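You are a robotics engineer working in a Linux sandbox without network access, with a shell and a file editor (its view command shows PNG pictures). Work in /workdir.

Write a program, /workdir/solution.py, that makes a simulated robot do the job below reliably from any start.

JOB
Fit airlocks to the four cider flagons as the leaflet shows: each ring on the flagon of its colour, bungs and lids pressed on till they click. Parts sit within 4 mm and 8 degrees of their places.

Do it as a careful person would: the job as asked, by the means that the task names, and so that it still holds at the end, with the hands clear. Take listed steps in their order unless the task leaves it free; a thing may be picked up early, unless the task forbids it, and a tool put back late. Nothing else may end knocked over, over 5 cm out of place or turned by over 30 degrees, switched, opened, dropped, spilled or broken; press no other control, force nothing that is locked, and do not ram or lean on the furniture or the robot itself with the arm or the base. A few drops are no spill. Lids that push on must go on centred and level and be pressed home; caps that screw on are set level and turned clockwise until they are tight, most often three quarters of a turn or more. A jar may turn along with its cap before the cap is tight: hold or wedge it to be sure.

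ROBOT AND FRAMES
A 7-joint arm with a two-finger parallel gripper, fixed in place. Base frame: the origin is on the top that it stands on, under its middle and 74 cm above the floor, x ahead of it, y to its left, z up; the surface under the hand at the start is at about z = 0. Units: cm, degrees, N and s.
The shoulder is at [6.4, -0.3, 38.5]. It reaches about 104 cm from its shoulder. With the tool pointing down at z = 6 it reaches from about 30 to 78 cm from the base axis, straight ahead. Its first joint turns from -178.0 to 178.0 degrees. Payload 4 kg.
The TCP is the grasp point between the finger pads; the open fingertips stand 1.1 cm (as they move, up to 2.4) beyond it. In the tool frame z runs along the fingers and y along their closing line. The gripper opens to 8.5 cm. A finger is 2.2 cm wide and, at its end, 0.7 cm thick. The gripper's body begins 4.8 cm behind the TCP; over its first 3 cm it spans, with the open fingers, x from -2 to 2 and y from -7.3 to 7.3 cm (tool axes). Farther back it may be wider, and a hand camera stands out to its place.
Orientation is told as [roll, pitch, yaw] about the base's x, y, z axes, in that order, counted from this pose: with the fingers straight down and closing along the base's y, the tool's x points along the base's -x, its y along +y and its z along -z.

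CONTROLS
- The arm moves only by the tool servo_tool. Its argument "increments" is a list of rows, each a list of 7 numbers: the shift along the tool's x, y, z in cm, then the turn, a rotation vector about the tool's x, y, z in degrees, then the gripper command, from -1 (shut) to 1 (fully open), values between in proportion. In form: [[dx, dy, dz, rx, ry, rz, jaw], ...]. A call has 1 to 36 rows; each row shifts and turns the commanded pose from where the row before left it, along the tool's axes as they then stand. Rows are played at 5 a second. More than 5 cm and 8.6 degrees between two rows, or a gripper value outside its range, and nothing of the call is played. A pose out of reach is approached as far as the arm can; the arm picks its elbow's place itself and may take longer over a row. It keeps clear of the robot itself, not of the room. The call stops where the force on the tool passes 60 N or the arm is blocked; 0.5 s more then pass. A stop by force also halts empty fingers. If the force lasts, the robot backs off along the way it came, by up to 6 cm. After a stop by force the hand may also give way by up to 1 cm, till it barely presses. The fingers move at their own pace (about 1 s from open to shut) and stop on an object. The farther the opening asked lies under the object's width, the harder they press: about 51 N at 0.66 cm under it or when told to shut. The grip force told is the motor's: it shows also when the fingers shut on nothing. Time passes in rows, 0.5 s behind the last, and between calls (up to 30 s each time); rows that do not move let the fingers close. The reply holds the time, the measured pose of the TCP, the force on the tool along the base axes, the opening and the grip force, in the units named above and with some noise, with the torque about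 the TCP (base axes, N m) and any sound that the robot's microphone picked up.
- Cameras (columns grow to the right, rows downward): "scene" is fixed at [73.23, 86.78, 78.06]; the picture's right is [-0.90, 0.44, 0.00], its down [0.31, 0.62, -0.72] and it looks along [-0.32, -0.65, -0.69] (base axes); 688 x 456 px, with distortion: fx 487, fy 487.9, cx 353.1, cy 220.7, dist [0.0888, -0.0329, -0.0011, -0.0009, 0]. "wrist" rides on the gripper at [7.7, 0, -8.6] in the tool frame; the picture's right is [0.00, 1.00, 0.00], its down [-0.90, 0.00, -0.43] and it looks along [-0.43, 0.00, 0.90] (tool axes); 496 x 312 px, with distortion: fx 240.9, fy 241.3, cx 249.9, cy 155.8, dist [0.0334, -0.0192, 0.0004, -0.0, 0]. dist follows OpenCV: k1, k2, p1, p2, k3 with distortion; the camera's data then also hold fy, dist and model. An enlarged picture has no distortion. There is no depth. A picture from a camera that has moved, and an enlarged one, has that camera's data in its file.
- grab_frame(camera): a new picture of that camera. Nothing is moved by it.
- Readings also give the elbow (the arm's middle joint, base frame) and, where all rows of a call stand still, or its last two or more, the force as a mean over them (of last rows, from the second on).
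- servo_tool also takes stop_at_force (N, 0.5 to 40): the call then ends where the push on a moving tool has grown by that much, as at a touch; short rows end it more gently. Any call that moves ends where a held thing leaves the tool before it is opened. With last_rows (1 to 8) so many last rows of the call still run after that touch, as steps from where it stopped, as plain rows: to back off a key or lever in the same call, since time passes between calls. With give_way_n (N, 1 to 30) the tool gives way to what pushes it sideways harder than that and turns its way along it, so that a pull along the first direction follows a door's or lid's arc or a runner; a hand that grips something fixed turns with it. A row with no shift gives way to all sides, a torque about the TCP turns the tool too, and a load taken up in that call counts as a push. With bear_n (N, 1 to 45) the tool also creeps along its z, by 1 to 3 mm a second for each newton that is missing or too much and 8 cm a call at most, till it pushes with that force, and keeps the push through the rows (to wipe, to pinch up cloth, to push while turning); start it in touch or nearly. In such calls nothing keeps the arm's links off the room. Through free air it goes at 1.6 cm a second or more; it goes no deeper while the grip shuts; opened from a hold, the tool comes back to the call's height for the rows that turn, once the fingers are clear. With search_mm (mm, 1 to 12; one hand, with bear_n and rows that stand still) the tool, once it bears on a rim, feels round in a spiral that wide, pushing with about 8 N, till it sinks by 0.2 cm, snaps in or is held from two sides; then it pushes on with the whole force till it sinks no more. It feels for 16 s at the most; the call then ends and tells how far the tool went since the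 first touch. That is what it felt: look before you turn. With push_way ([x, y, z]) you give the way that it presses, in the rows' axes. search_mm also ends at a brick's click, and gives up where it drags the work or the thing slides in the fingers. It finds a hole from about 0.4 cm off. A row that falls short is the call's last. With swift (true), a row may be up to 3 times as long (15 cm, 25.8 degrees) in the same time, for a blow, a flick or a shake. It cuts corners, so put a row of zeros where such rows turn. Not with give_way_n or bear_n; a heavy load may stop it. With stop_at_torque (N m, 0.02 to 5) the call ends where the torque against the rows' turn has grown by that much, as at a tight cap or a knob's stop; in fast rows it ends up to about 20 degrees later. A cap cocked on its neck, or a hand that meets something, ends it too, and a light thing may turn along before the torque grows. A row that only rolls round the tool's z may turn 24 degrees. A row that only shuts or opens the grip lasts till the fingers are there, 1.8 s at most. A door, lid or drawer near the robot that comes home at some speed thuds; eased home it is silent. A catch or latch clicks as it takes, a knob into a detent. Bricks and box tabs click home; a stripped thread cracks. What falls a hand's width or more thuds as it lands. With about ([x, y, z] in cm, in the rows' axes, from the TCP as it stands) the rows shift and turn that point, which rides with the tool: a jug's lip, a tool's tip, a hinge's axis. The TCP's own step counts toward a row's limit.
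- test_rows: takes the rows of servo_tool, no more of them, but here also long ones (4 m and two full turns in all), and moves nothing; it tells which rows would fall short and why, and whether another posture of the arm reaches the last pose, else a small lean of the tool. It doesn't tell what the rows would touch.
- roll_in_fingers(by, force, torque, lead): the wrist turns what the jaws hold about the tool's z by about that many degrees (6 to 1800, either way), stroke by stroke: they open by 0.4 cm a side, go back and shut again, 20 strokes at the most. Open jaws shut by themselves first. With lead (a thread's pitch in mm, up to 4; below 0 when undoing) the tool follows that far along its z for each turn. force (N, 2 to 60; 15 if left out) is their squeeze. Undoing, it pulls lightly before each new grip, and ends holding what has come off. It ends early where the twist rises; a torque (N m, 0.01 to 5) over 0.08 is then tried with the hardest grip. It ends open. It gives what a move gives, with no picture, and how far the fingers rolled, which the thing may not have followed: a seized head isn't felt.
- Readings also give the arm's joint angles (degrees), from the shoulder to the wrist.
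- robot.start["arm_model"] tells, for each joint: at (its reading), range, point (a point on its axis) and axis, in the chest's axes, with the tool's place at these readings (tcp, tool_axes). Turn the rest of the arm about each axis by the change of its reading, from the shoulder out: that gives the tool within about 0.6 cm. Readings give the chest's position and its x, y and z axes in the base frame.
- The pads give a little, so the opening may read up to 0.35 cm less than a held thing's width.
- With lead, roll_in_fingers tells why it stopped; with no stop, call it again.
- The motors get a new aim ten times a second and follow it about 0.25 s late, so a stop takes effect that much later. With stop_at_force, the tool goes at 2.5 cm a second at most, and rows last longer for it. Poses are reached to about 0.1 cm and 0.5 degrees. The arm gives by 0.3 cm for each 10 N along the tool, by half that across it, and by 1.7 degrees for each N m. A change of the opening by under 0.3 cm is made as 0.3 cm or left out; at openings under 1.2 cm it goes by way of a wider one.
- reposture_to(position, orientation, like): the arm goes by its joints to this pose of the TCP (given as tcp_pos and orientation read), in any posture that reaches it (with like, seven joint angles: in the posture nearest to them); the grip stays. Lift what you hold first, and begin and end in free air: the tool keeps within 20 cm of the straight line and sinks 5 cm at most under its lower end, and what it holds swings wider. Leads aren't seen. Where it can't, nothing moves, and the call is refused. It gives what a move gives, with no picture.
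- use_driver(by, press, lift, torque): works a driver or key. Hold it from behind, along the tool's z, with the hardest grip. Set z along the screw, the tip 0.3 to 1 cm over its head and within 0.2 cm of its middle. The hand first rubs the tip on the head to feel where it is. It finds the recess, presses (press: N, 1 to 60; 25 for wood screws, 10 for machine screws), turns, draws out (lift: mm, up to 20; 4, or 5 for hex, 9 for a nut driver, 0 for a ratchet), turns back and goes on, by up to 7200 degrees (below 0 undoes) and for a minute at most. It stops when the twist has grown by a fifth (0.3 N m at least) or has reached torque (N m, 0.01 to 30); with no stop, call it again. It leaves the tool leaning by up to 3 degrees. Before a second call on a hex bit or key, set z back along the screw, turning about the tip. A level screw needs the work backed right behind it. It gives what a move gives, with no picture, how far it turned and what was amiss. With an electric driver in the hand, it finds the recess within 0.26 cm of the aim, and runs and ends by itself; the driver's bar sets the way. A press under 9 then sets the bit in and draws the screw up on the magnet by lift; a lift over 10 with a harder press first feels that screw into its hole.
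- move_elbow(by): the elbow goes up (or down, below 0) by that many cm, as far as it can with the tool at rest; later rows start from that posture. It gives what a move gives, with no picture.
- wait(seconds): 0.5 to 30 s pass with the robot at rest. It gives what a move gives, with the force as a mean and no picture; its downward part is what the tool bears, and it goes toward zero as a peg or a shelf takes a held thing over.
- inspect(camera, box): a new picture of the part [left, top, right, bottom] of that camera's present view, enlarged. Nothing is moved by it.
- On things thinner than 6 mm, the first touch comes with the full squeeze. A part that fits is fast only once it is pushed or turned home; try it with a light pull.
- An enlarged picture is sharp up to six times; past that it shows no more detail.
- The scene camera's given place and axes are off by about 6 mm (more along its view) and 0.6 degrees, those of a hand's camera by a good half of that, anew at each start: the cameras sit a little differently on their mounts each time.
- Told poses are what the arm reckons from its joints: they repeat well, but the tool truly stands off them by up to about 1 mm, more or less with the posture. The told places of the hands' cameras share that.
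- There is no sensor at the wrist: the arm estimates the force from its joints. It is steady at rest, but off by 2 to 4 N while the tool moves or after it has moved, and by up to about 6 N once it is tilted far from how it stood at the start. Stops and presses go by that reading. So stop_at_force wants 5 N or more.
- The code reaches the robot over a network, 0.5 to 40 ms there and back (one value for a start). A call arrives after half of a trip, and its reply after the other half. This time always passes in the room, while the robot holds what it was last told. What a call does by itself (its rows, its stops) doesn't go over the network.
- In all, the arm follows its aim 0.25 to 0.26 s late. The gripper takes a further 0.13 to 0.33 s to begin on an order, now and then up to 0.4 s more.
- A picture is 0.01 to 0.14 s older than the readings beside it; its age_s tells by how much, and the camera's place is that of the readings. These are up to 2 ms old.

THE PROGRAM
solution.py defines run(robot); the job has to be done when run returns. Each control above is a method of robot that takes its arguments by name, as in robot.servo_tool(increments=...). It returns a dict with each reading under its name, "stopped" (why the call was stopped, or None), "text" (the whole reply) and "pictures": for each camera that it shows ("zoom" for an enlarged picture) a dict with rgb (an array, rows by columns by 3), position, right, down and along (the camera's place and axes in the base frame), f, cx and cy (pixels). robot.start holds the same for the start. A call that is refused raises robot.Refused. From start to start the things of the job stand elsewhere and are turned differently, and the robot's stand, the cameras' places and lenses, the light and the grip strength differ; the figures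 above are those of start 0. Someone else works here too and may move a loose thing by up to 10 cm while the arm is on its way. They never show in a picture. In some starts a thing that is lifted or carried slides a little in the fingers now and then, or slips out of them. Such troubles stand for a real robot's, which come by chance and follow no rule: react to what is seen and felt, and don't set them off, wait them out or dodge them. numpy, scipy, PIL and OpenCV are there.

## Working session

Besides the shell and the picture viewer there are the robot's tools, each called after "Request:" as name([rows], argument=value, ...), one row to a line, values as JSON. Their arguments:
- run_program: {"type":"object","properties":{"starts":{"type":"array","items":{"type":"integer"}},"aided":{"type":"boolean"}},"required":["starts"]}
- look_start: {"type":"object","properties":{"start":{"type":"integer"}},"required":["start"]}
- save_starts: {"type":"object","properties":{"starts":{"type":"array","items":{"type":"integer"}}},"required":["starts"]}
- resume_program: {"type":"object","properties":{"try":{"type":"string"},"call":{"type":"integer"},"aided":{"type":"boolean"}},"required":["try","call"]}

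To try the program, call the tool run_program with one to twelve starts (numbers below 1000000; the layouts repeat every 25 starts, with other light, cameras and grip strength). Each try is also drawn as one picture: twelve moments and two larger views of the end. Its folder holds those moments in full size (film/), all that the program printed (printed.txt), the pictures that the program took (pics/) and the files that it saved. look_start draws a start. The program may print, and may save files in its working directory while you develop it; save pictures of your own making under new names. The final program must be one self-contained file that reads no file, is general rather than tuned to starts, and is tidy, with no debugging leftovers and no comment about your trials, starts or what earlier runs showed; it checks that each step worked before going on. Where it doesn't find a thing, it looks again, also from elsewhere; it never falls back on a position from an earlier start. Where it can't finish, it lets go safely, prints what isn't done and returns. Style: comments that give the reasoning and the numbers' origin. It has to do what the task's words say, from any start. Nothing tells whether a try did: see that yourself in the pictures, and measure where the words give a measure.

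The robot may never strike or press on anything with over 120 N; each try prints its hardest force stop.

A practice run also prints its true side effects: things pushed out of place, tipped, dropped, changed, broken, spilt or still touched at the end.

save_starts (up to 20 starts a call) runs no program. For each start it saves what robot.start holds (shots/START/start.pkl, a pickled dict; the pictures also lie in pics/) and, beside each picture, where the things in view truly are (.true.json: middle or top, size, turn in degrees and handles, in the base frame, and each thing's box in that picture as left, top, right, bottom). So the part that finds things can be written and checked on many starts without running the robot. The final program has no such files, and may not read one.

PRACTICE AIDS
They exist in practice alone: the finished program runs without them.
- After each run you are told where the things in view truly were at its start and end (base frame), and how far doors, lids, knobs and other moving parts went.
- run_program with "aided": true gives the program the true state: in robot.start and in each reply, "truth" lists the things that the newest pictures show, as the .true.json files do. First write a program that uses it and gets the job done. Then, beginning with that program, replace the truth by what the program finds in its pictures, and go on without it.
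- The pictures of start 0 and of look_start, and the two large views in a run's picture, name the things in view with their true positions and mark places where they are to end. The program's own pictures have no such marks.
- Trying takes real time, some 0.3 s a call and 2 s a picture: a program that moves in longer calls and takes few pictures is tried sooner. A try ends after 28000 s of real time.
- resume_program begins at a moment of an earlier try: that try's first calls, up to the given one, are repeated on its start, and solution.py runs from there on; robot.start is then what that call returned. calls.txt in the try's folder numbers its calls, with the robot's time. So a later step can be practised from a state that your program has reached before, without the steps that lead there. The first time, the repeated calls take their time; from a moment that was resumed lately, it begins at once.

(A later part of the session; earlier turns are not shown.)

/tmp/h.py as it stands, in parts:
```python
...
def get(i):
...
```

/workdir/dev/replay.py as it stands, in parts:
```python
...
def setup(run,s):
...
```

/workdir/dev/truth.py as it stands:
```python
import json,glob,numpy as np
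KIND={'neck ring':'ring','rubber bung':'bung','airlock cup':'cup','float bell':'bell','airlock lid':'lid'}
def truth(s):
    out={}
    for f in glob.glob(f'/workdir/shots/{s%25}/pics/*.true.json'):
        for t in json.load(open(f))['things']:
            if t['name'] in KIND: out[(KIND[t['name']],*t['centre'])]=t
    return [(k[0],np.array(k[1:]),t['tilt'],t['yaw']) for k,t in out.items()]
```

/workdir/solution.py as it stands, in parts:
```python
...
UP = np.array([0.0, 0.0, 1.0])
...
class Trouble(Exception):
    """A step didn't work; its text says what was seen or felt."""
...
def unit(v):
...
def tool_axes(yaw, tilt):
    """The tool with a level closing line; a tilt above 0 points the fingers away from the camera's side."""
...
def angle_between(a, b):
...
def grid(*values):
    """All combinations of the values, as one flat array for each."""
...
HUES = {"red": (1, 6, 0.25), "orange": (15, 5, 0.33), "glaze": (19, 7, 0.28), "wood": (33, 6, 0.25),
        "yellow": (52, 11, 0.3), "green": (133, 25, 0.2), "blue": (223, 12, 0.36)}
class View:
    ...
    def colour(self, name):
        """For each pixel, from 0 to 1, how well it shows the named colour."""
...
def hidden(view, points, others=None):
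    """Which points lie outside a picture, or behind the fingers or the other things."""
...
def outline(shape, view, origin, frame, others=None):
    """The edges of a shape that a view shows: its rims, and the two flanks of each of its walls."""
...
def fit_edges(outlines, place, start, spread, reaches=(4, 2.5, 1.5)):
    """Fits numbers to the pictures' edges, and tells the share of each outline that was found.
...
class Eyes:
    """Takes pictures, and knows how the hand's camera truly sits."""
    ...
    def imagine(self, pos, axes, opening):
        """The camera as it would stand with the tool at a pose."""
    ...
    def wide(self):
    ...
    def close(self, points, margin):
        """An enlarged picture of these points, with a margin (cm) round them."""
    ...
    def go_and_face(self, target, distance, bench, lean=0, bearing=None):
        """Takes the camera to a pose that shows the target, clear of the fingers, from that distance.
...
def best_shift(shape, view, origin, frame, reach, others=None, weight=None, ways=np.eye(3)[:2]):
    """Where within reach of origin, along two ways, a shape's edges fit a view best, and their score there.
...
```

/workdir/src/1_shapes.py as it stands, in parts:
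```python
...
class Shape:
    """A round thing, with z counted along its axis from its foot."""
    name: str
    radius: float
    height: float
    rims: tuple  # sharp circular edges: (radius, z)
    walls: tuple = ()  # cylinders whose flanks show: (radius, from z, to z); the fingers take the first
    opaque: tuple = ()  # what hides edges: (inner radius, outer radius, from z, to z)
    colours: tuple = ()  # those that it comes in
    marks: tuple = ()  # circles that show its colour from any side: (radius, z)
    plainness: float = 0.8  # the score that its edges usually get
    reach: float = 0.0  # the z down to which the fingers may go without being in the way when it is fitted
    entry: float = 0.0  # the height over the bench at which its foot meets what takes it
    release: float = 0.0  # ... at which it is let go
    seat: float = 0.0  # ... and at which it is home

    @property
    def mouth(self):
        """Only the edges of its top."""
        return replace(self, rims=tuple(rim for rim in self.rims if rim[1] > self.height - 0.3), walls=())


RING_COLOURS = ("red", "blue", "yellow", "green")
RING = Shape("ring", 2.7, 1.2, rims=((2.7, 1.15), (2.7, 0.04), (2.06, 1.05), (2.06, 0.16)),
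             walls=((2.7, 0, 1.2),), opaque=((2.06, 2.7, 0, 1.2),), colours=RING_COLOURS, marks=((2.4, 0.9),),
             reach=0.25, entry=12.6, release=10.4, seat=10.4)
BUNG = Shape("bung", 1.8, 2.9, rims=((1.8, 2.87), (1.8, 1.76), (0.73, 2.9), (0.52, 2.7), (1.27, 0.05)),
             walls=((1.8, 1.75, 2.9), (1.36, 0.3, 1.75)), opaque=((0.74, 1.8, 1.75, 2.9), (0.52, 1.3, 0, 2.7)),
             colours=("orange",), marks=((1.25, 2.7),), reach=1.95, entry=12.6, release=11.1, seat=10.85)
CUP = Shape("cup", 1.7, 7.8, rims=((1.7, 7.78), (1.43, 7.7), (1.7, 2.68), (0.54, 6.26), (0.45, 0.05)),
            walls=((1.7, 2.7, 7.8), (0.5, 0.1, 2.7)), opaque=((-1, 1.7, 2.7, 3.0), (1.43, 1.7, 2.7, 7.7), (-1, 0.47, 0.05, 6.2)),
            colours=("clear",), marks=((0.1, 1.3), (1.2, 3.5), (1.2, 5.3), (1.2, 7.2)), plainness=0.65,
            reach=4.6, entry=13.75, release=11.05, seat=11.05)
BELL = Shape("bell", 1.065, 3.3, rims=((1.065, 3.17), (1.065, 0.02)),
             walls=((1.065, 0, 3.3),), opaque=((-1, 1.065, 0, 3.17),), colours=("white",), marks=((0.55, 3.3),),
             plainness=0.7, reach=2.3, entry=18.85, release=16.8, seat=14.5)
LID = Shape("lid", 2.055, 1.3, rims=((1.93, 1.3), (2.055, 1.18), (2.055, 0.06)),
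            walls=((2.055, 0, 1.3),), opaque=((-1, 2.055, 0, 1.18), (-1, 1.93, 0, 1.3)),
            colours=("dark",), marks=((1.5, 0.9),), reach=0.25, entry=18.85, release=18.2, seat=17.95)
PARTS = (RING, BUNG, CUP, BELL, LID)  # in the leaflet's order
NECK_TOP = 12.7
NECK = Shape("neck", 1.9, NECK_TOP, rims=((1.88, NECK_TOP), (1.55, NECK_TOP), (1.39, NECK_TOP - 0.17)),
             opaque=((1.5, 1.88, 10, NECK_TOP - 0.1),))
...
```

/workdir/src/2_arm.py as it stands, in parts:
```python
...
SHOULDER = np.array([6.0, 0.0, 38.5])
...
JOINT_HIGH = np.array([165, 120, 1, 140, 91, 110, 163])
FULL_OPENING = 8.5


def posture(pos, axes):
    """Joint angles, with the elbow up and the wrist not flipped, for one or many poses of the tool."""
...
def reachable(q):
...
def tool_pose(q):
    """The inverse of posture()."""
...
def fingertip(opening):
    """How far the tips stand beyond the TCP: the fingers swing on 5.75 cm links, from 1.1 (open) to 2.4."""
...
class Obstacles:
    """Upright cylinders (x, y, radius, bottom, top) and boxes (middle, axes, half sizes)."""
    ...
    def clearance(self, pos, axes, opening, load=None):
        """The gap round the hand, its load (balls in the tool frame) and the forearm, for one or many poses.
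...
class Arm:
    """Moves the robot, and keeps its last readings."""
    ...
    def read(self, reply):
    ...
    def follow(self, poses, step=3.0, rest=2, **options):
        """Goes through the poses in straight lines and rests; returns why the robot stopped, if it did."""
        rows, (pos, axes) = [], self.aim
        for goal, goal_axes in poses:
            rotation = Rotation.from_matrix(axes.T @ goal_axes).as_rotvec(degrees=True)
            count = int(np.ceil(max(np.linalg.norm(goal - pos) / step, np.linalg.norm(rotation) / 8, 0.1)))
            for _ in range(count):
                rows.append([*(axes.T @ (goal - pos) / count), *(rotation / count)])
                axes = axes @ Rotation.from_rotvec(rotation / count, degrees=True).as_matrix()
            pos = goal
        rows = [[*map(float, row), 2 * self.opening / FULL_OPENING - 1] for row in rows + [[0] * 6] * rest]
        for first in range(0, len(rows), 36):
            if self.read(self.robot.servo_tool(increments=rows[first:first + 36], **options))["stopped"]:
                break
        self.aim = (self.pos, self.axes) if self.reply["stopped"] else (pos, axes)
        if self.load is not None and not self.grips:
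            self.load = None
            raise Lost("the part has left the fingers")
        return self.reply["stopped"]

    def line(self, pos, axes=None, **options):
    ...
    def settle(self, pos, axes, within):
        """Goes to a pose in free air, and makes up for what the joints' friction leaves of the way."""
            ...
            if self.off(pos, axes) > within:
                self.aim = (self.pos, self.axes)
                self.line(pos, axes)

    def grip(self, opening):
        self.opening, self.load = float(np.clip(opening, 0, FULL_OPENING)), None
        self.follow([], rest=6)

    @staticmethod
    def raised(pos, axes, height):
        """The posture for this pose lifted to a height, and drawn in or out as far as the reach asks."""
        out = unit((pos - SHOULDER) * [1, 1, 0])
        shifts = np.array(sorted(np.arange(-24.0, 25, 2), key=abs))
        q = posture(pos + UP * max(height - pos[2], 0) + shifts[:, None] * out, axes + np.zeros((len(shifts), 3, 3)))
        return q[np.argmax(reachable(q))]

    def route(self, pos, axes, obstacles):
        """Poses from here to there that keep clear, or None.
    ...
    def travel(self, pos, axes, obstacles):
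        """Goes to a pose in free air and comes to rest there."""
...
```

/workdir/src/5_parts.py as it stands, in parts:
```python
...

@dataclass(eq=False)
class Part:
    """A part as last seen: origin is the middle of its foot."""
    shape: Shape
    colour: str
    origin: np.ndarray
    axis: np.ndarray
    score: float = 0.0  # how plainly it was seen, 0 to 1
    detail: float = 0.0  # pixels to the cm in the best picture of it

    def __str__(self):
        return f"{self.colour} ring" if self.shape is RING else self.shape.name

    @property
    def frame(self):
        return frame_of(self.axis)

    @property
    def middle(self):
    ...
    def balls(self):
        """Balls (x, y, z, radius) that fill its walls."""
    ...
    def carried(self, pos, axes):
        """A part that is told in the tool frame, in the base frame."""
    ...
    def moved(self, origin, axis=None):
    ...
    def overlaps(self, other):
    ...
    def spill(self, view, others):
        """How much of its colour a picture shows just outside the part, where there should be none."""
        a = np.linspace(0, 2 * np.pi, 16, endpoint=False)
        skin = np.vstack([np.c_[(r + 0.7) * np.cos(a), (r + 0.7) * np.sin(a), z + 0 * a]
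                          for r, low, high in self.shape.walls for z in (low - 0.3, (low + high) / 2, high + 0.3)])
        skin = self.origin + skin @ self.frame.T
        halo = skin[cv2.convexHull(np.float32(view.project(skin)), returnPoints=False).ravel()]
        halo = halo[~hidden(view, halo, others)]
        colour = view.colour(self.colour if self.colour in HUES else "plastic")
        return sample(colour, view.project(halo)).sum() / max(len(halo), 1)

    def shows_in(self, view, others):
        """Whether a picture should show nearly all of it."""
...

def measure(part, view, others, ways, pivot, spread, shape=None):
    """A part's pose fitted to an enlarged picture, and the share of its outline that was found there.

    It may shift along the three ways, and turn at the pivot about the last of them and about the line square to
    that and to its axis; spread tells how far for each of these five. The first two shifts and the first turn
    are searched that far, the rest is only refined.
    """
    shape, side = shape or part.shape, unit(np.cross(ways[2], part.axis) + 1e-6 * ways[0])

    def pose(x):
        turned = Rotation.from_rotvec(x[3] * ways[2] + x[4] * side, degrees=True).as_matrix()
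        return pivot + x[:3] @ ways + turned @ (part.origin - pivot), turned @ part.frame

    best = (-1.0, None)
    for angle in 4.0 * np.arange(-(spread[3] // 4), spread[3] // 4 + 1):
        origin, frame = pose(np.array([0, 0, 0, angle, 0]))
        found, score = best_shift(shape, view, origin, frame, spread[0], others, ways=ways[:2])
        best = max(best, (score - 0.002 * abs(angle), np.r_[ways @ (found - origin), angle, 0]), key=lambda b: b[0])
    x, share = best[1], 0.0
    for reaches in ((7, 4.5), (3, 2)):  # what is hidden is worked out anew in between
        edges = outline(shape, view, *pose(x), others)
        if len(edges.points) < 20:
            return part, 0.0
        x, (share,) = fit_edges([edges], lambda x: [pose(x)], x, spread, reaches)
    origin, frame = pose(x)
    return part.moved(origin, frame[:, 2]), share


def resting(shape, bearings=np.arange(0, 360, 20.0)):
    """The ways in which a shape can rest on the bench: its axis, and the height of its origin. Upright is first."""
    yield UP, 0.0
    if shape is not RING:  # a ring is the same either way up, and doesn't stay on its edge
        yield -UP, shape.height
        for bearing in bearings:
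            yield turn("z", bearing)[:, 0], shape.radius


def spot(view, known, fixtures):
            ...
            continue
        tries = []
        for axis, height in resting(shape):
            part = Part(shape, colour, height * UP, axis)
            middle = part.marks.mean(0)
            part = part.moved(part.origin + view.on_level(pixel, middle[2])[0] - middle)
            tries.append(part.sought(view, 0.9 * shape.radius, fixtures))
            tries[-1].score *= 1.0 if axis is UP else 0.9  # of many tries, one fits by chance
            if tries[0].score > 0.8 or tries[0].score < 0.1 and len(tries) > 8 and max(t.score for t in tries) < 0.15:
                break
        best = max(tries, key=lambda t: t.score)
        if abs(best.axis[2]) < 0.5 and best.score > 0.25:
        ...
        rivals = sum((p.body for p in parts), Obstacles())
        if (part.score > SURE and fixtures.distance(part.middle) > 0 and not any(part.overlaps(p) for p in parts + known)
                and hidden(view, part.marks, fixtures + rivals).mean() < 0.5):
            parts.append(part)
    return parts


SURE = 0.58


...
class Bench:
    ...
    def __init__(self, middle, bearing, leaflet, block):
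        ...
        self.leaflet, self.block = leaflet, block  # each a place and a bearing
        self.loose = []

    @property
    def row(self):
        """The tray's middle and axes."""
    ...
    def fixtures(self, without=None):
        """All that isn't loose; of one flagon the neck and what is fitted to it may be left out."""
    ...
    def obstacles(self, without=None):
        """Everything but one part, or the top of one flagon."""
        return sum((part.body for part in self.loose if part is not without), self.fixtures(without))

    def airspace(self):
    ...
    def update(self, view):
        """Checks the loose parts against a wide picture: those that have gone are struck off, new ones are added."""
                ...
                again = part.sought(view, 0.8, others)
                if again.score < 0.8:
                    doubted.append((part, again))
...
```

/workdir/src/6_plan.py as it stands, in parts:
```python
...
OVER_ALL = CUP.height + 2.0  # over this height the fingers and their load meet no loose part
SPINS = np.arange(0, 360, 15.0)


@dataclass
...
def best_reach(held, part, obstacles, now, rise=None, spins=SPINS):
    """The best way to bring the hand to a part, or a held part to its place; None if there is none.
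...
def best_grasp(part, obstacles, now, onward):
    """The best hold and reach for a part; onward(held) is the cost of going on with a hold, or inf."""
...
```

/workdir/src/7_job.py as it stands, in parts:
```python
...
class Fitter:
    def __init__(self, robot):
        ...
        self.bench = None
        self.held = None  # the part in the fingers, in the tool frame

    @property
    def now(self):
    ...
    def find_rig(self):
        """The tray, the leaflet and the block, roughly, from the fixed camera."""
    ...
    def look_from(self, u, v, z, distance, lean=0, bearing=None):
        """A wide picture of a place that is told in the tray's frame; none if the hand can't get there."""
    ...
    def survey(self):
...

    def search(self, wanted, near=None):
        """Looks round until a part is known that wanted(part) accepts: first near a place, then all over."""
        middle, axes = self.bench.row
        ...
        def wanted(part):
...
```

```bash
cd /workdir && python3 - <<'E'
p='src/5_parts.py'; s=open(p).read()
a=s.index("def measure("); b=s.index("def resting(")
s=s[:a]+'''def measure(part, view, others, ways, pivot, spread, shape=None, squash=np.eye(3)):
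    """A part's pose fitted to an enlarged picture, and the share of its outline that was found there.

    It may shift along the three ways, and turn at the pivot about the last of them and about the line square to
    that and to its axis; spread tells how far for each of these five. The first two shifts and the first turn
    are searched that far, the rest is only refined. squash is what a grip does to a soft part.
    """
    shape, side = shape or part.shape, unit(np.cross(ways[2], part.axis) + 1e-6 * ways[0])

    def pose(x):
        turned = Rotation.from_rotvec(x[3] * ways[2] + x[4] * side, degrees=True).as_matrix()
        return pivot + x[:3] @ ways + turned @ (part.origin - pivot), squash @ turned @ part.frame

    def refined(x, rounds):
        for reaches in rounds:  # what is hidden is worked out anew in between
            edges = outline(shape, view, *pose(x), others)
            if len(edges.points) < 20:
                return 0.0, x
            x, (share,) = fit_edges([edges], lambda x: [pose(x)], x, spread, reaches)
        return share, x

    searched = []
    for angle in 3.0 * np.arange(-(spread[3] // 3), spread[3] // 3 + 1):
        origin, frame = pose(np.array([0, 0, 0, angle, 0]))
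        found, score = best_shift(shape, view, origin, frame, spread[0], others, ways=ways[:2])
        searched.append((score, np.r_[ways @ (found - origin), angle, 0]))
    # A round thing's many edges lie close together and a fit can catch on the wrong ones, so it is begun from the
    # best finds and from where the part is expected. Of fits that are about as good, the one nearest that wins.
    starts = [x for _, x in sorted(searched, key=lambda f: -f[0])[:4]]
    starts += [np.r_[shift, 0, 0, 0] for shift in 0.13 * np.array([(0, 0), (1, 0), (-1, 0), (0, 1), (0, -1)])]
    fits = [refined(x, ((11, 7, 4.5), (3, 2, 2))) for x in starts] + [refined(x, ((4, 3), (2, 2))) for x in starts[:5]]
    share, x = max(fits, key=lambda f: f[0] - 0.1 * np.linalg.norm(f[1] / np.maximum(spread, 0.3)))
    origin, frame = pose(x)
    return part.moved(origin, unit(frame[:, 2])), share


'''+s[b:]
s=s.replace('''        if (part.score > SURE and fixtures.distance(part.middle) > 0 and not any(part.overlaps(p) for p in parts + known)
                and hidden(view, part.marks, fixtures + rivals).mean() < 0.5):
            parts.append(part)
    return parts


SURE = 0.58
''','''        # Half of an upright part is enough to know it by; but a piece of anything fits one of the other poses.
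        shown = hidden(view, part.marks, fixtures + rivals).mean() < 0.5 and (part.upright or part.shows_in(view, fixtures))
        free = fixtures.distance(part.middle) > 0 and not any(part.overlaps(p) for p in parts + known)
        if part.score > LIKELY and shown and free and np.linalg.norm(part.middle - SHOULDER) < ARM_REACH:
            parts.append(part)
    return parts
''')
s=s.replace("SURE","LIKELY").replace("again.score < 0.8:","again.score < SURE:").replace("tries[0].score > 0.8 or","tries[0].score > SURE or")
s=s.replace('''@dataclass(eq=False)
class Part:''','''# Scores: parts in plain sight get about 1, those in glare or shade down to 0.6, chance finds seldom more than that.
LIKELY, SURE = 0.58, 0.8


@dataclass(eq=False)
class Part:''')
s=s.replace('''    @property
    def frame(self):''','''    @property
    def upright(self):
        return self.axis[2] > 0.9

    @property
    def frame(self):''')
s=s.replace('''        colour = view.colour(self.colour if self.colour in HUES else "plastic")''','''        colour = view.colour(self.colour if self.colour in HUES else "plastic")''')
s=s.replace('''        self.loose = []

''','''        self.loose = []
        self.felt = Obstacles()  # where the fingers met something that the pictures didn't show

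''')
s=s.replace('''        """Everything but one part, or the top of one flagon."""
        return sum((part.body for part in self.loose if part is not without), self.fixtures(without))
''','''        """Everything but the top of one flagon, or but one part and the top of the flagon that it sits on."""
        flagon = without
        if isinstance(without, Part):
            flagon = next((f for f in self.flagons if np.hypot(*(f.place - without.middle)[:2]) < 2.5), None)
        return sum((part.body for part in self.loose if part is not without), self.fixtures(flagon) + self.felt)

    def free_places(self):
        """Places on the bench with room for the hand all round, at an easy reach; the best come first."""
        middle, axes = self.row
        places = middle + np.column_stack(grid(np.arange(-44, 45, 4.0), np.arange(-16, 25, 4.0), [0])) @ axes.T
        room = np.minimum(self.obstacles().distance(places + 2 * UP), self.fixtures().distance(places + 9 * UP) - 3)
        merit = np.minimum(room, 13) - 0.2 * np.abs(np.linalg.norm(places, axis=1) - 50)
        chosen = []
        for i in np.argsort(-merit):
            if room[i] > 6 and all(np.linalg.norm(places[i] - place) > 15 for place in chosen):
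                chosen.append(places[i])
        return chosen
''')
open(p,'w').write(s)

p='src/2_arm.py'; s=open(p).read()
s=s.replace("FULL_OPENING = 8.5\n","ARM_REACH = 104\nFULL_OPENING = 8.5\n")
s=s.replace('''        self.aim = (self.pos, self.axes) if self.reply["stopped"] else (pos, axes)
        if self.load''','''        self.aim = (self.pos, self.axes) if self.reply["stopped"] or "bear_n" in options else (pos, axes)
        if self.load''')
s=s.replace('''    @staticmethod
    def raised(''','''    def feel_down(self, force):
        """Bears down on what is under the load, feels round for its hole, and pushes it in with that force."""
        self.follow([], bear_n=force, search_mm=3, push_way=(-UP @ self.axes).tolist())

    @staticmethod
    def raised(''')
open(p,'w').write(s)

p='src/1_shapes.py'; s=open(p).read()
s=s.replace("reach=0.25, entry=12.6, release=10.4, seat=10.4)","reach=0.25, entry=12.7, release=10.45, seat=10.45)")
s=s.replace("reach=1.95, entry=12.6, release=11.1, seat=10.85)","reach=1.95, entry=12.7, release=11.1, seat=10.97)")
s=s.replace("reach=4.6, entry=13.75, release=11.05, seat=11.05)","reach=4.6, entry=13.87, release=11.2, seat=11.2)")
s=s.replace("entry=18.85, release=16.8, seat=14.5)","entry=19.0, release=16.9, seat=14.65)")
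s=s.replace("entry=18.85, release=18.2, seat=17.95)","entry=19.0, release=18.35, seat=18.25)")
open(p,'w').write(s)

p='src/6_plan.py'; s=open(p).read()
s=s.replace("SPINS = np.arange(0, 360, 15.0)\n","""SPINS = np.arange(0, 360, 15.0)
SQUEEZE = 0.55  # this far under a part's width the fingers press with about 25 N: firm, and no harm to thin plastic
""")
open(p,'w').write(s)

p='src/7_job.py'; s=open(p).read()
a=s.index("\n    def search(")
s=s[:a]+'''    def examine(self, part):
        """Looks at a loose part from near, from above and from aside."""
        for lean in (0, 35):
            if part in self.bench.loose and self.eyes.go_and_face(part.middle, 22, self.bench, lean):
                self.bench.update(self.eyes.wide())

    def search(self, wanted, near=None):
        """The parts that wanted(part) accepts. If none is known, it looks round: near a place first, then all over."""
        bench, (middle, axes) = self.bench, self.bench.row
        sights = []
        if near is not None:
            u, v, _ = (near - middle) @ axes
            sights += [(u + du, v + dv, 30, 0) for du, dv in ((0, 0), (0, 14), (0, -14), (16, 0), (-16, 0))]
        sights += [(u, v, 30, 0) for v, way in ((10, 1), (-12, -1), (28, 1)) for u in way * np.arange(-45, 46, 18)]
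        sights += [(u, v, 30, 0) for u, v in ((-38, -33), (-58, -25), (-60, 5), (38, -33), (58, -25), (60, 5))]
        # The robot's plate overhangs the bench; what lies under its edge shows only to a slanted sight.
        sights += [(*((np.array([x, y, 0]) - middle) @ axes)[:2], 28, 45) for x, y in ((14, -12), (15, 3), (14, 18), (3, -18))]
        sights += [(u, v, 30, 40) for v, way in ((8, 1), (-8, -1)) for u in way * np.arange(-45, 46, 18)]
        for u, v, distance, lean in sights:
            for part in [p for p in bench.loose if wanted(p) and p.detail < 9 and (p.score < LIKELY + 0.1 or not p.upright)]:
                self.examine(part)
            if any(map(wanted, bench.loose)):
                break
            note('search',u,v)
            for view in self.look_from(u, v, 0, distance, lean):
                bench.update(view)
        return list(filter(wanted, bench.loose))

    # ----- Planning -----

    def reach_flagon(self, held, flagon, spins=SPINS):
        """The best way to bring a held part down on a flagon, if there is one; the hand doesn't come from below."""
        shape = held.shape
        if held.axis[2] > 0.1:
            return None
        goal = held.moved(flagon.place + shape.release * UP, UP)
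        return best_reach(held, goal, self.bench.obstacles(flagon), self.now, shape.entry - shape.release + 4.5, spins)

    def best_flagon(self, held, flagons):
        """The cost of reaching the easiest of the flagons, and that flagon."""
        reaches = [(self.reach_flagon(held, flagon), flagon) for flagon in flagons]
        return min([(r.cost, f) for r, f in reaches if r], key=lambda c: c[0], default=(np.inf, None))

    def direct(self, part, flagons):
        """The best grasp of those that also suit one of the flagons."""
        return best_grasp(part, self.bench.obstacles(part), self.now, lambda held: self.best_flagon(held, flagons)[0])

    def berths(self, part, flagons=()):
        """Ways to put a part down on the bench, with the cost of taking it from there to one of the flagons."""
        found = []
        for place in self.bench.free_places()[:3]:
            for axis, height in resting(part.shape, np.arange(0, 360, 45.0)):
                berth = part.moved(place + height * UP - axis * [1, 1, 0] * part.shape.height / 2, axis)
                if axis[2] > -0.5 or not flagons:
                    found.append((berth, self.direct(berth, flagons)[0] if flagons else 1 - axis[2]))
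        return [(berth, cost) for berth, cost in found if cost < np.inf]

    def best_berth(self, held, berths):
        """The cost of the easiest of the berths, that berth, and the way to it."""
        obstacles = self.bench.obstacles()
        reaches = [(best_reach(held, berth, obstacles, self.now), berth, cost) for berth, cost in berths]
        return min([(r.cost + cost, b, r) for r, b, cost in reaches if r], key=lambda c: c[0], default=(np.inf, None, None))

    # ----- Picking up and putting down -----

    def pick(self, part, held, reach):
        """Takes a loose part, after a last look from over it."""
        arm, bench, width = self.arm, self.bench, 2 * part.shape.radius
        arm.opening = reach.opening
        arm.travel(reach.pos + reach.back, reach.axes, bench.airspace())
        bench.update(self.eyes.wide())
        if part not in bench.loose:
            raise Trouble(f"the {part} isn't as it was seen before")
        lies = abs(part.axis[2]) < 0.9
        slope = 15 if lies and part.shape is BUNG else 0.01  # a bung on its side may rest on its plug
        seen, share = measure(part, self.eyes.close(part.balls[:, :3], 1.6), bench.obstacles(part), np.eye(3),
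                              part.middle, (0.7, 0.7, 0.02 * slope, 12 if lies else 0.01, slope))
        note('hover',part,part.origin,seen.origin-part.origin,seen.axis,share,held.axis)
        if share < 0.45:
            bench.loose.remove(part)
            raise Trouble(f"the {part} isn't there")
        part.origin, part.axis = seen.origin, seen.axis
        reach = best_reach(held, part, bench.obstacles(part), self.now, spins=[reach.spin])
        if reach is None:
            raise Trouble(f"there is less room round the {part} than it seemed")
        arm.opening = reach.opening
        arm.settle(reach.pos + reach.back, reach.axes, 0.25)
        near = reach.pos + unit(reach.back) * (part.shape.height - part.shape.reach + 0.6)
        touched = arm.line(near, step=0.5, rest=0, stop_at_force=7) or arm.line(reach.pos, step=0.3, stop_at_force=7)
        if touched:
            tips = arm.pos + np.array([(0, y, fingertip(arm.width)) for y in (-0.5, 0.5)]) * [1, arm.width + 0.7, 1] @ arm.axes.T
            bench.felt += Obstacles([(x, y, 0.2, 0, z) for x, y, z in tips])
        else:
            arm.grip(width - SQUEEZE)
        note('grip',touched,arm.pos-reach.pos,arm.width,arm.reply['finger_force'],arm.force)
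        if touched or not arm.grips or arm.width > width + 0.35:
            arm.grip(reach.opening)
            arm.line(reach.pos + reach.back)
            raise Trouble(f"the fingers met something by the {part}" if touched else f"the fingers didn't get the {part}")
        bench.loose.remove(part)
        self.held = part.held(arm.pos, arm.axes)
        self.held.origin[1] = 0.0  # the fingers centre it
        arm.load = self.held.balls
        arm.follow([(reach.pos + 0.6 * UP, reach.axes), (reach.pos + reach.back, reach.axes)], step=1.5)

    def see_held(self, others=None):
        """Measures how the part sits in the fingers now: it may have slid along the pads or turned between them."""
        arm, part = self.arm, self.held.carried(self.arm.pos, self.arm.axes)
        view = self.eyes.close(part.balls[:, :3], 1.3)
        pads = arm.pos + arm.axes[:, 2] * (fingertip(arm.width) - 0.6)
        # The rubber bung gives in the grip; round, it reads 3.55 between the pads.
        squash = arm.axes @ np.diag([1, min(arm.width / 3.55, 1) if part.shape is BUNG else 1, 1]) @ arm.axes.T
        for spread in ((0.9, 0.9, 0.15, 15, 0.3), (2.0, 2.0, 0.15, 45, 0.3)):
            seen, share = measure(part, view, others, arm.axes.T[[0, 2, 1]], pads, spread, squash=squash)
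            note('held',part,seen.held(arm.pos,arm.axes).origin-self.held.origin,angle_between(seen.axis,part.axis),share,arm.width,data=(self.held,seen))
            if share > 0.55:
                self.held = seen.held(arm.pos, arm.axes)
                arm.load = self.held.balls
                return

    def let_go(self, reach, rise=0.0):
        """Opens the fingers and takes the hand away; gives the part as it was left."""
        part, self.held = self.held.carried(self.arm.pos, self.arm.axes), None
        self.arm.grip(reach.opening)
        self.arm.line(reach.pos + reach.back + rise * UP)
        return part

    def put_down(self, berths):
        """Sets the held part on the bench, to take it anew or to be rid of it."""
        arm, bench = self.arm, self.bench
        self.see_held()
        _, berth, reach = self.best_berth(self.held, berths)
        if berth is None:
            raise Trouble(f"there is no place to put the {self.held} down")
        arm.travel(reach.pos + reach.back, reach.axes, bench.airspace())
        self.see_held()
        reach = best_reach(self.held, berth, bench.obstacles(), self.now, spins=[reach.spin]) or reach
        arm.settle(reach.pos + reach.back, reach.axes, 0.2)
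        arm.follow([(reach.pos + 0.8 * UP, reach.axes), (reach.pos - 0.1 * UP, reach.axes)], step=0.3, stop_at_force=7)
        note('put down',berth.origin,berth.axis,arm.pos-reach.pos)
        self.let_go(reach)
        bench.loose.append(berth)

    # ----- Setting on -----

    @staticmethod
    def stack(flagon):
        """The neck with the bung in it, as what hides a part that goes round or into them."""
        return sum((p.body for p in flagon.fitted if p.shape is BUNG), Obstacles([(*flagon.place[:2], 1.85, 0, NECK_TOP)]))

    def look_at_flagon(self, flagon, reach):
        """Carries the part to where the camera shows the flagon's mouth beside it, and measures both.

        With the hand turned as it will be, the errors of the arm and of the camera are the same for both and drop out.
        """
        arm = self.arm
        mouth = next((p for p in flagon.fitted[::-1] if p.shape in (CUP, BUNG)), Part(NECK, "", flagon.place, UP))
        a = np.linspace(0, 2 * np.pi, 12, endpoint=False)
        rim = mouth.origin + np.c_[2 * np.cos(a), 2 * np.sin(a), np.full(12, mouth.shape.height)]
        aside, airspace = unit(np.cross(reach.axes[:, 1], UP)), self.bench.airspace()
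        for shift, lift in product((4, 6, 8, -5, -8), (-1.5, 1.5)):
            pos = reach.pos + reach.back + shift * aside + lift * UP
            others = self.bench.fixtures(flagon) + self.held.carried(pos, reach.axes).body
            if (reachable(posture(pos, reach.axes)) and airspace.clearance(pos, reach.axes, arm.width, arm.load) > 1.5
                    and not hidden(self.eyes.imagine(pos, reach.axes, arm.width), rim, others).any()):
                arm.travel(pos, reach.axes, airspace)
                seen, share = measure(mouth, self.eyes.close(rim, 1.2), others, np.eye(3), mouth.middle,
                                      (0.6, 0.6, 0.01, 0.01, 0.01), mouth.shape.mouth)
                note('target',shift,lift,seen.origin-mouth.origin,share,data=(mouth,seen))
                if share > 0.5:
                    mouth.origin, flagon.place = seen.origin, seen.origin * [1, 1, 0]
                break
        arm.travel(reach.pos + reach.back - 2 * UP, reach.axes, airspace)
        self.see_held()

    def set_on(self, flagon):
        """Lowers the held part onto a flagon by feel, and lets go of it once it is in."""
        arm, shape = self.arm, self.held.shape
        depth = shape.entry - shape.release

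        def short():
            return self.held.carried(arm.pos, arm.axes).origin[2] - shape.release

        for attempt in range(4):
            reach = self.reach_flagon(self.held, flagon)
            if reach is not None:
                self.look_at_flagon(flagon, reach)
                reach = self.reach_flagon(self.held, flagon, [reach.spin])
            if reach is None:
                continue
            arm.settle(reach.pos + (depth + 0.7) * UP, reach.axes, 0.13)
            rest = arm.force.copy()
            st=arm.line(reach.pos - (0 if shape is BELL else 0.25) * UP, step=0.2, stop_at_force=8)
            note('down',st,arm.pos-reach.pos,arm.force-rest,arm.width,arm.clicks)
            if 0.4 < short() < depth + 0.3 and (shape in (BUNG, CUP) or attempt and shape is not BELL):
                arm.feel_down(12)  # a plug and a stem rub in their holes; from about 16 N the part slides in the grip
                note('feel',arm.pos-reach.pos,arm.force-rest,text=arm.reply['text'])
                self.see_held(self.stack(flagon))
            if short() < min(0.7, 0.55 * depth):
                return self.let_go(reach, 2)
            arm.line(reach.pos + reach.back)
        raise Trouble(f"the {self.held} doesn't go on")

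    def press(self, part, flagon):
        """Presses a bung or a lid with the fingertips until it clicks."""
        arm, opening = self.arm, 1.3
        # Both tips come down side by side on its top; where the arm can't stand upright, on their leading corners.
        for slant in (0, -10, 10, -20, 20, -30, 30):
            axes = tool_axes(0, slant)
            tips = (part.shape.height + 1.1 * abs(axes[0, 2])) * UP + np.sign(slant) * np.array([0.8, 0, 0])
            held = part.moved(np.zeros(3), UP).held(tips - fingertip(opening) * axes[:, 2], axes)
            reach = best_reach(held, part.moved(part.origin, UP), self.bench.obstacles(flagon), self.now, rise=3)
            if reach:
                break
        else:
            raise Trouble(f"the fingers can't get onto the {part}")
        arm.grip(opening)
        arm.travel(reach.pos + reach.back, reach.axes, self.bench.airspace() + part.body)
        arm.settle(reach.pos + 0.7 * UP, reach.axes, 0.15)
        rest, clicks = arm.force[2], arm.clicks
        arm.line(reach.pos - 1.5 * UP, step=0.2, stop_at_force=8)
        # The arm gives by 0.3 cm for each 10 N, so the push grows by 7 N a step. Push fits take 45 N at the most.
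        for _ in range(18):
            if arm.clicks > clicks or arm.force[2] - rest > 51 or arm.pos[2] < reach.pos[2] - 1.6:
                break
            arm.line(arm.aim[0] - 0.2 * UP)
        note('press',slant,arm.pos-reach.pos,arm.force[2]-rest,arm.clicks-clicks,'top',arm.pos[2]-fingertip(arm.width),arm.reply['stopped'])
        arm.line(reach.pos + 7 * UP)
        arm.grip(6)

    def see_fitted(self, part, flagon):
        """The part as it sits on the flagon, from where the hand is or else from other sides; None if it isn't there."""
        shape, home = part.shape, part.moved(flagon.place + part.shape.seat * UP, UP)
        others = self.stack(flagon) if shape in (RING, CUP) else None
        best = (0.0, None)
        for lean, rise in ((None, [0]), (20, [0, 0.8, 1.6, 2.4]), (40, [0, 0.8, 1.6, 2.4])):
            if lean and not self.eyes.go_and_face(home.middle, 21, self.bench, lean):
                continue
            view = self.eyes.close(home.balls[:, :3], 1.6 + max(rise) / 2)
            for z in rise:
                start = home.moved(home.origin + z * UP)
                seen, share = measure(start, view, others, np.eye(3)[[0, 1, 2]], start.middle, (0.7, 0.7, 0.4, 0.01, 0.01), shape.mouth if shape is BELL else None)
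                seen, share = measure(seen, view, others, np.eye(3)[[0, 2, 1]], seen.middle, (0.2, 0.2, 0.2, 2.9, 2.9), shape.mouth if shape is BELL else None)
                best = max(best, (share - 0.04 * z, seen), key=lambda b: b[0])
            note('fitted',part,best[1].origin-home.origin,best[1].axis,best[0],data=(home,best[1]))
            if best[0] > 0.55 and self.sits(best[1], flagon, 0.45):
                break
        return best[1] if best[0] > 0.42 else None

    @staticmethod
    def sits(part, flagon, proud):
        """Whether a part is centred and level on a flagon, as the job asks, and at most that far over its seat."""
        off = part.middle - flagon.place - (part.shape.seat + part.shape.height / 2) * UP
        loose = part.shape is BELL  # it has play in its cup, and its top alone shows little of its slope and height
        return np.hypot(*off[:2]) < 0.4 + 0.2 * loose and off[2] < proud + 0.5 * loose and (loose or angle_between(part.axis, UP) < 8)

    # ----- The steps -----

    def finish(self, part, flagon, clicks):
        """Checks a part that was let go on a flagon, and presses it home if it is one that clicks."""
        shape, seen = part.shape, self.see_fitted(part, flagon)
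        for _ in range(3 if shape in (BUNG, LID) else 0):
            if seen and self.arm.clicks == clicks and self.sits(seen, flagon, 0.6 * (shape.entry - shape.seat)):
                self.press(seen, flagon)
                seen = self.see_fitted(part, flagon)
        if seen is None:
            raise Trouble(f"the {part} isn't on its flagon")
        if self.arm.clicks == clicks and (shape in (BUNG, LID) or not self.sits(seen, flagon, 0.45)):
            self.bench.loose.append(replace(seen, score=1.0, detail=np.inf))  # to be taken off and set on anew
            raise Trouble(f"the {part} isn't home")
        flagon.fitted.append(part.moved(flagon.place + shape.seat * UP, UP))
        self.bench.felt = Obstacles()

    def fit_one(self, parts, waiting):
        """Takes one of the parts to a flagon that waits for it, or else to a place from which it can be taken there."""
        def takers(part):
            return [f for f in waiting if part.shape is not RING or f.colour == part.colour]

        # A part that lies needs the most room round the flagon, so it goes first.
        parts = sorted(parts, key=lambda p: (p.tries, p.upright, -p.score))
        for part in parts:
            _, held, reach = self.direct(part, takers(part))
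            note('plan',part,part.origin,part.axis,part.score,_)
            if held is not None:
                self.take(part, held, reach)
                flagon, clicks = self.best_flagon(held, takers(part))[1], self.arm.clicks
                return self.finish(self.set_on(flagon), flagon, clicks)
        for part in parts:
            berths = self.berths(part, takers(part))
            _, held, reach = best_grasp(part, self.bench.obstacles(part), self.now, lambda h: self.best_berth(h, berths)[0])
            note('detour',part,len(berths),_)
            if held is not None:
                self.take(part, held, reach)
                return self.put_down(berths)
        self.bench.felt = Obstacles()
        for part in parts:
            self.examine(part)
        raise Trouble(f"the fingers can't get at the {parts[0]}")

    def take(self, part, held, reach):
        part.tries += 1
        self.last = part.middle
        self.pick(part, held, reach)

    def empty_hand(self):
        """Puts down what is still in the fingers after a trouble."""
        try:
            self.put_down(self.berths(self.held))
        except Lost:
            self.held, self.last = None, self.arm.pos

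    def step(self, shape):
        """One step of the leaflet, on all the flagons that are ready for it."""
        troubles = 0
        for _ in range(24):
            waiting = [f for f in self.bench.flagons if len(f.fitted) == PARTS.index(shape)]
            colours = [f.colour for f in waiting] if shape is RING else shape.colours
            if not waiting or troubles > 11:
                return
            try:
                parts = self.search(lambda p: p.shape is shape and p.colour in colours, self.last)
                if not parts:
                    print(f"No {shape.name} for the {waiting[0].colour} flagon is to be found.")
                    return
                self.fit_one(parts, waiting)
            except Trouble as trouble:
                print(f"Trying again: {trouble}.")
                note('TROUBLE',trouble,self.arm.pos,text=self.arm.reply['text'])
                troubles += 1
                if isinstance(trouble, Lost):
                    self.held, self.last = None, self.arm.pos
                if self.held is not None:
                    self.empty_hand()

    def stand_clear(self):
        pos, axes = tool_pose(self.arm.raised(self.arm.pos, self.arm.axes, 36))
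        self.arm.travel(pos, axes, self.bench.airspace())


def run(robot):
    fitter = Fitter(robot)
    fitter.find_rig()
    fitter.survey()
    for shape in PARTS:
        fitter.step(shape)
    fitter.stand_clear()
    for flagon in fitter.bench.flagons:
        if len(flagon.fitted) < len(PARTS):
            print(f"Not done on the {flagon.colour} flagon:", ", ".join(s.name for s in PARTS[len(flagon.fitted):]))
'''
s=s.replace("""        self.held = None  # the part in the fingers, in the tool frame
""","""        self.held = None  # the part in the fingers, in the tool frame
        self.last = None  # where the part in work was last known to be
""")
open(p,'w').write(s)
p='src/5_parts.py'; s=open(p).read()
s=s.replace("""    detail: float = 0.0  # pixels to the cm in the best picture of it
""","""    detail: float = 0.0  # pixels to the cm in the best picture of it
    tries: int = 0  # how often the hand has gone for it
""")
open(p,'w').write(s)
E
cat > dev/hooks.py <<'E'


import pickle,time,traceback
np.set_printoptions(precision=2,suppress=True,linewidth=200)
LOG=[]; OUT=open('dev.txt','w'); FIT=[]; DATA=[]; TRUTH=[]
SKIP=('t','tcp_pos','orientation','ft_force','mean force','wrist_torque','grip_width','finger_force','joint angles','elbow','chest position','chest axes')
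def note(*a,data=None,text=None):
    a=[round(float(x),2) if isinstance(x,(float,np.floating)) else (x[:70] if isinstance(x,str) else x) for x in a]
    if text: a.append([l[:330] for l in text.split('\n') if l.split(':')[0] not in SKIP and 'joints allow' not in l and not l.startswith('truth')])
    print(f"[{FIT[0].arm.reply['t']:.0f}|{len(LOG)}]" if FIT else '',*a,file=OUT,flush=True)
    if data: DATA.append((a[0],len(LOG),[(p.shape.name,p.colour,p.origin.copy(),p.axis.copy()) for p in data]))
_wrap=Eyes.wrap
def _logged(self,picture):
    import sys
    fr=sys._getframe(2)
    p=dict(picture); p['rgb']=np.asarray(p['rgb'],np.uint8)
    LOG.append((fr.f_code.co_name,p,self.arm.pos,self.arm.axes,self.arm.width)); return _wrap(self,picture)
Eyes.wrap=_logged
class Spy:
    def __init__(s,r): s.r=r
    def __getattr__(s,n):
        f=getattr(s.r,n)
        if n not in('grab_frame','inspect'): return f
        def g(**k):
            o=f(**k); TRUTH.append((len(LOG)+1,o.get('truth'))); return o
        return g
_str=Arm.straighten
def _s(self,o): note('STRAIGHTEN',self.aim[0],self.pos,text=self.reply['text']); return _str(self,o)
Arm.straighten=_s
_read=Arm.read
def _r(self,reply):
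    o=_read(self,reply)
    for l in reply.get('text','').split('\n'):
        if l.startswith('heard') and 'snap' not in l and FIT: note('HEARD',l,self.pos)
    return o
Arm.read=_r
_init=Fitter.__init__
def _i(self,r): _init(self,r); FIT.append(self)
Fitter.__init__=_i
_survey=Fitter.survey
def _sv(self):
    _survey(self); b=self.bench
    note('survey',self.eyes.error,[(x.colour,x.place[:2].round(1).tolist()) for x in b.flagons],[sum(p.shape is s for p in b.loose) for s in PARTS],[(str(p),p.middle.round(1).tolist(),round(float(p.score),2)) for p in b.loose if p.axis[2]<.9])
Fitter.survey=_sv
_run=run
def run(robot):
    t=time.time()
    try: _run(Spy(robot))
    except Exception: print(traceback.format_exc(),file=OUT); print('CRASH')
    f=FIT[0]; note('real',time.time()-t,'cpu',time.process_time(),[len(x.fitted) for x in f.bench.flagons])
    pickle.dump(dict(log=LOG,data=DATA,truth=TRUTH,bench=f.eyes.bench,error=f.eyes.error,necks=[x.place for x in f.bench.flagons]),open('log.pkl','wb'))
E
dev/build.sh dev/hooks.py; python3 /tmp/h.py; python3 -m pyflakes solution.py 2>&1 | head; df -h . | tail -1; du -sh runs
```

```text
22 [-0.048 -0.104 -0.109] [-0.383 -0.    -0.924] 0.7998911738395691 60.563190978318275
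29 [ 0.229  0.135 -0.03 ] [-0.502 -0.003 -0.865] 0.8010203838348389 67.2755908317442
47 [-0.287 -0.059  0.03 ] [ 0.008 -0.001 -1.   ] 0.6974382400512695 56.051179159944226
49 [-0.004 -0.054 -0.244] [-0.001 -0.002 -1.   ] 0.8423441648483276 56.48839331818995
90 [ 0.077  0.103 -0.056] [ 0.008  0.001 -1.   ] 0.8840318322181702 39.343249154925594
85 [-0.582  0.116  0.044] [ 0.134 -0.009 -0.991] 0.9536541700363159 42.22080568818124
python3.13: No module named pyflakes
/dev/vda        252G  1.8G   80G   3% /
382M	runs
```

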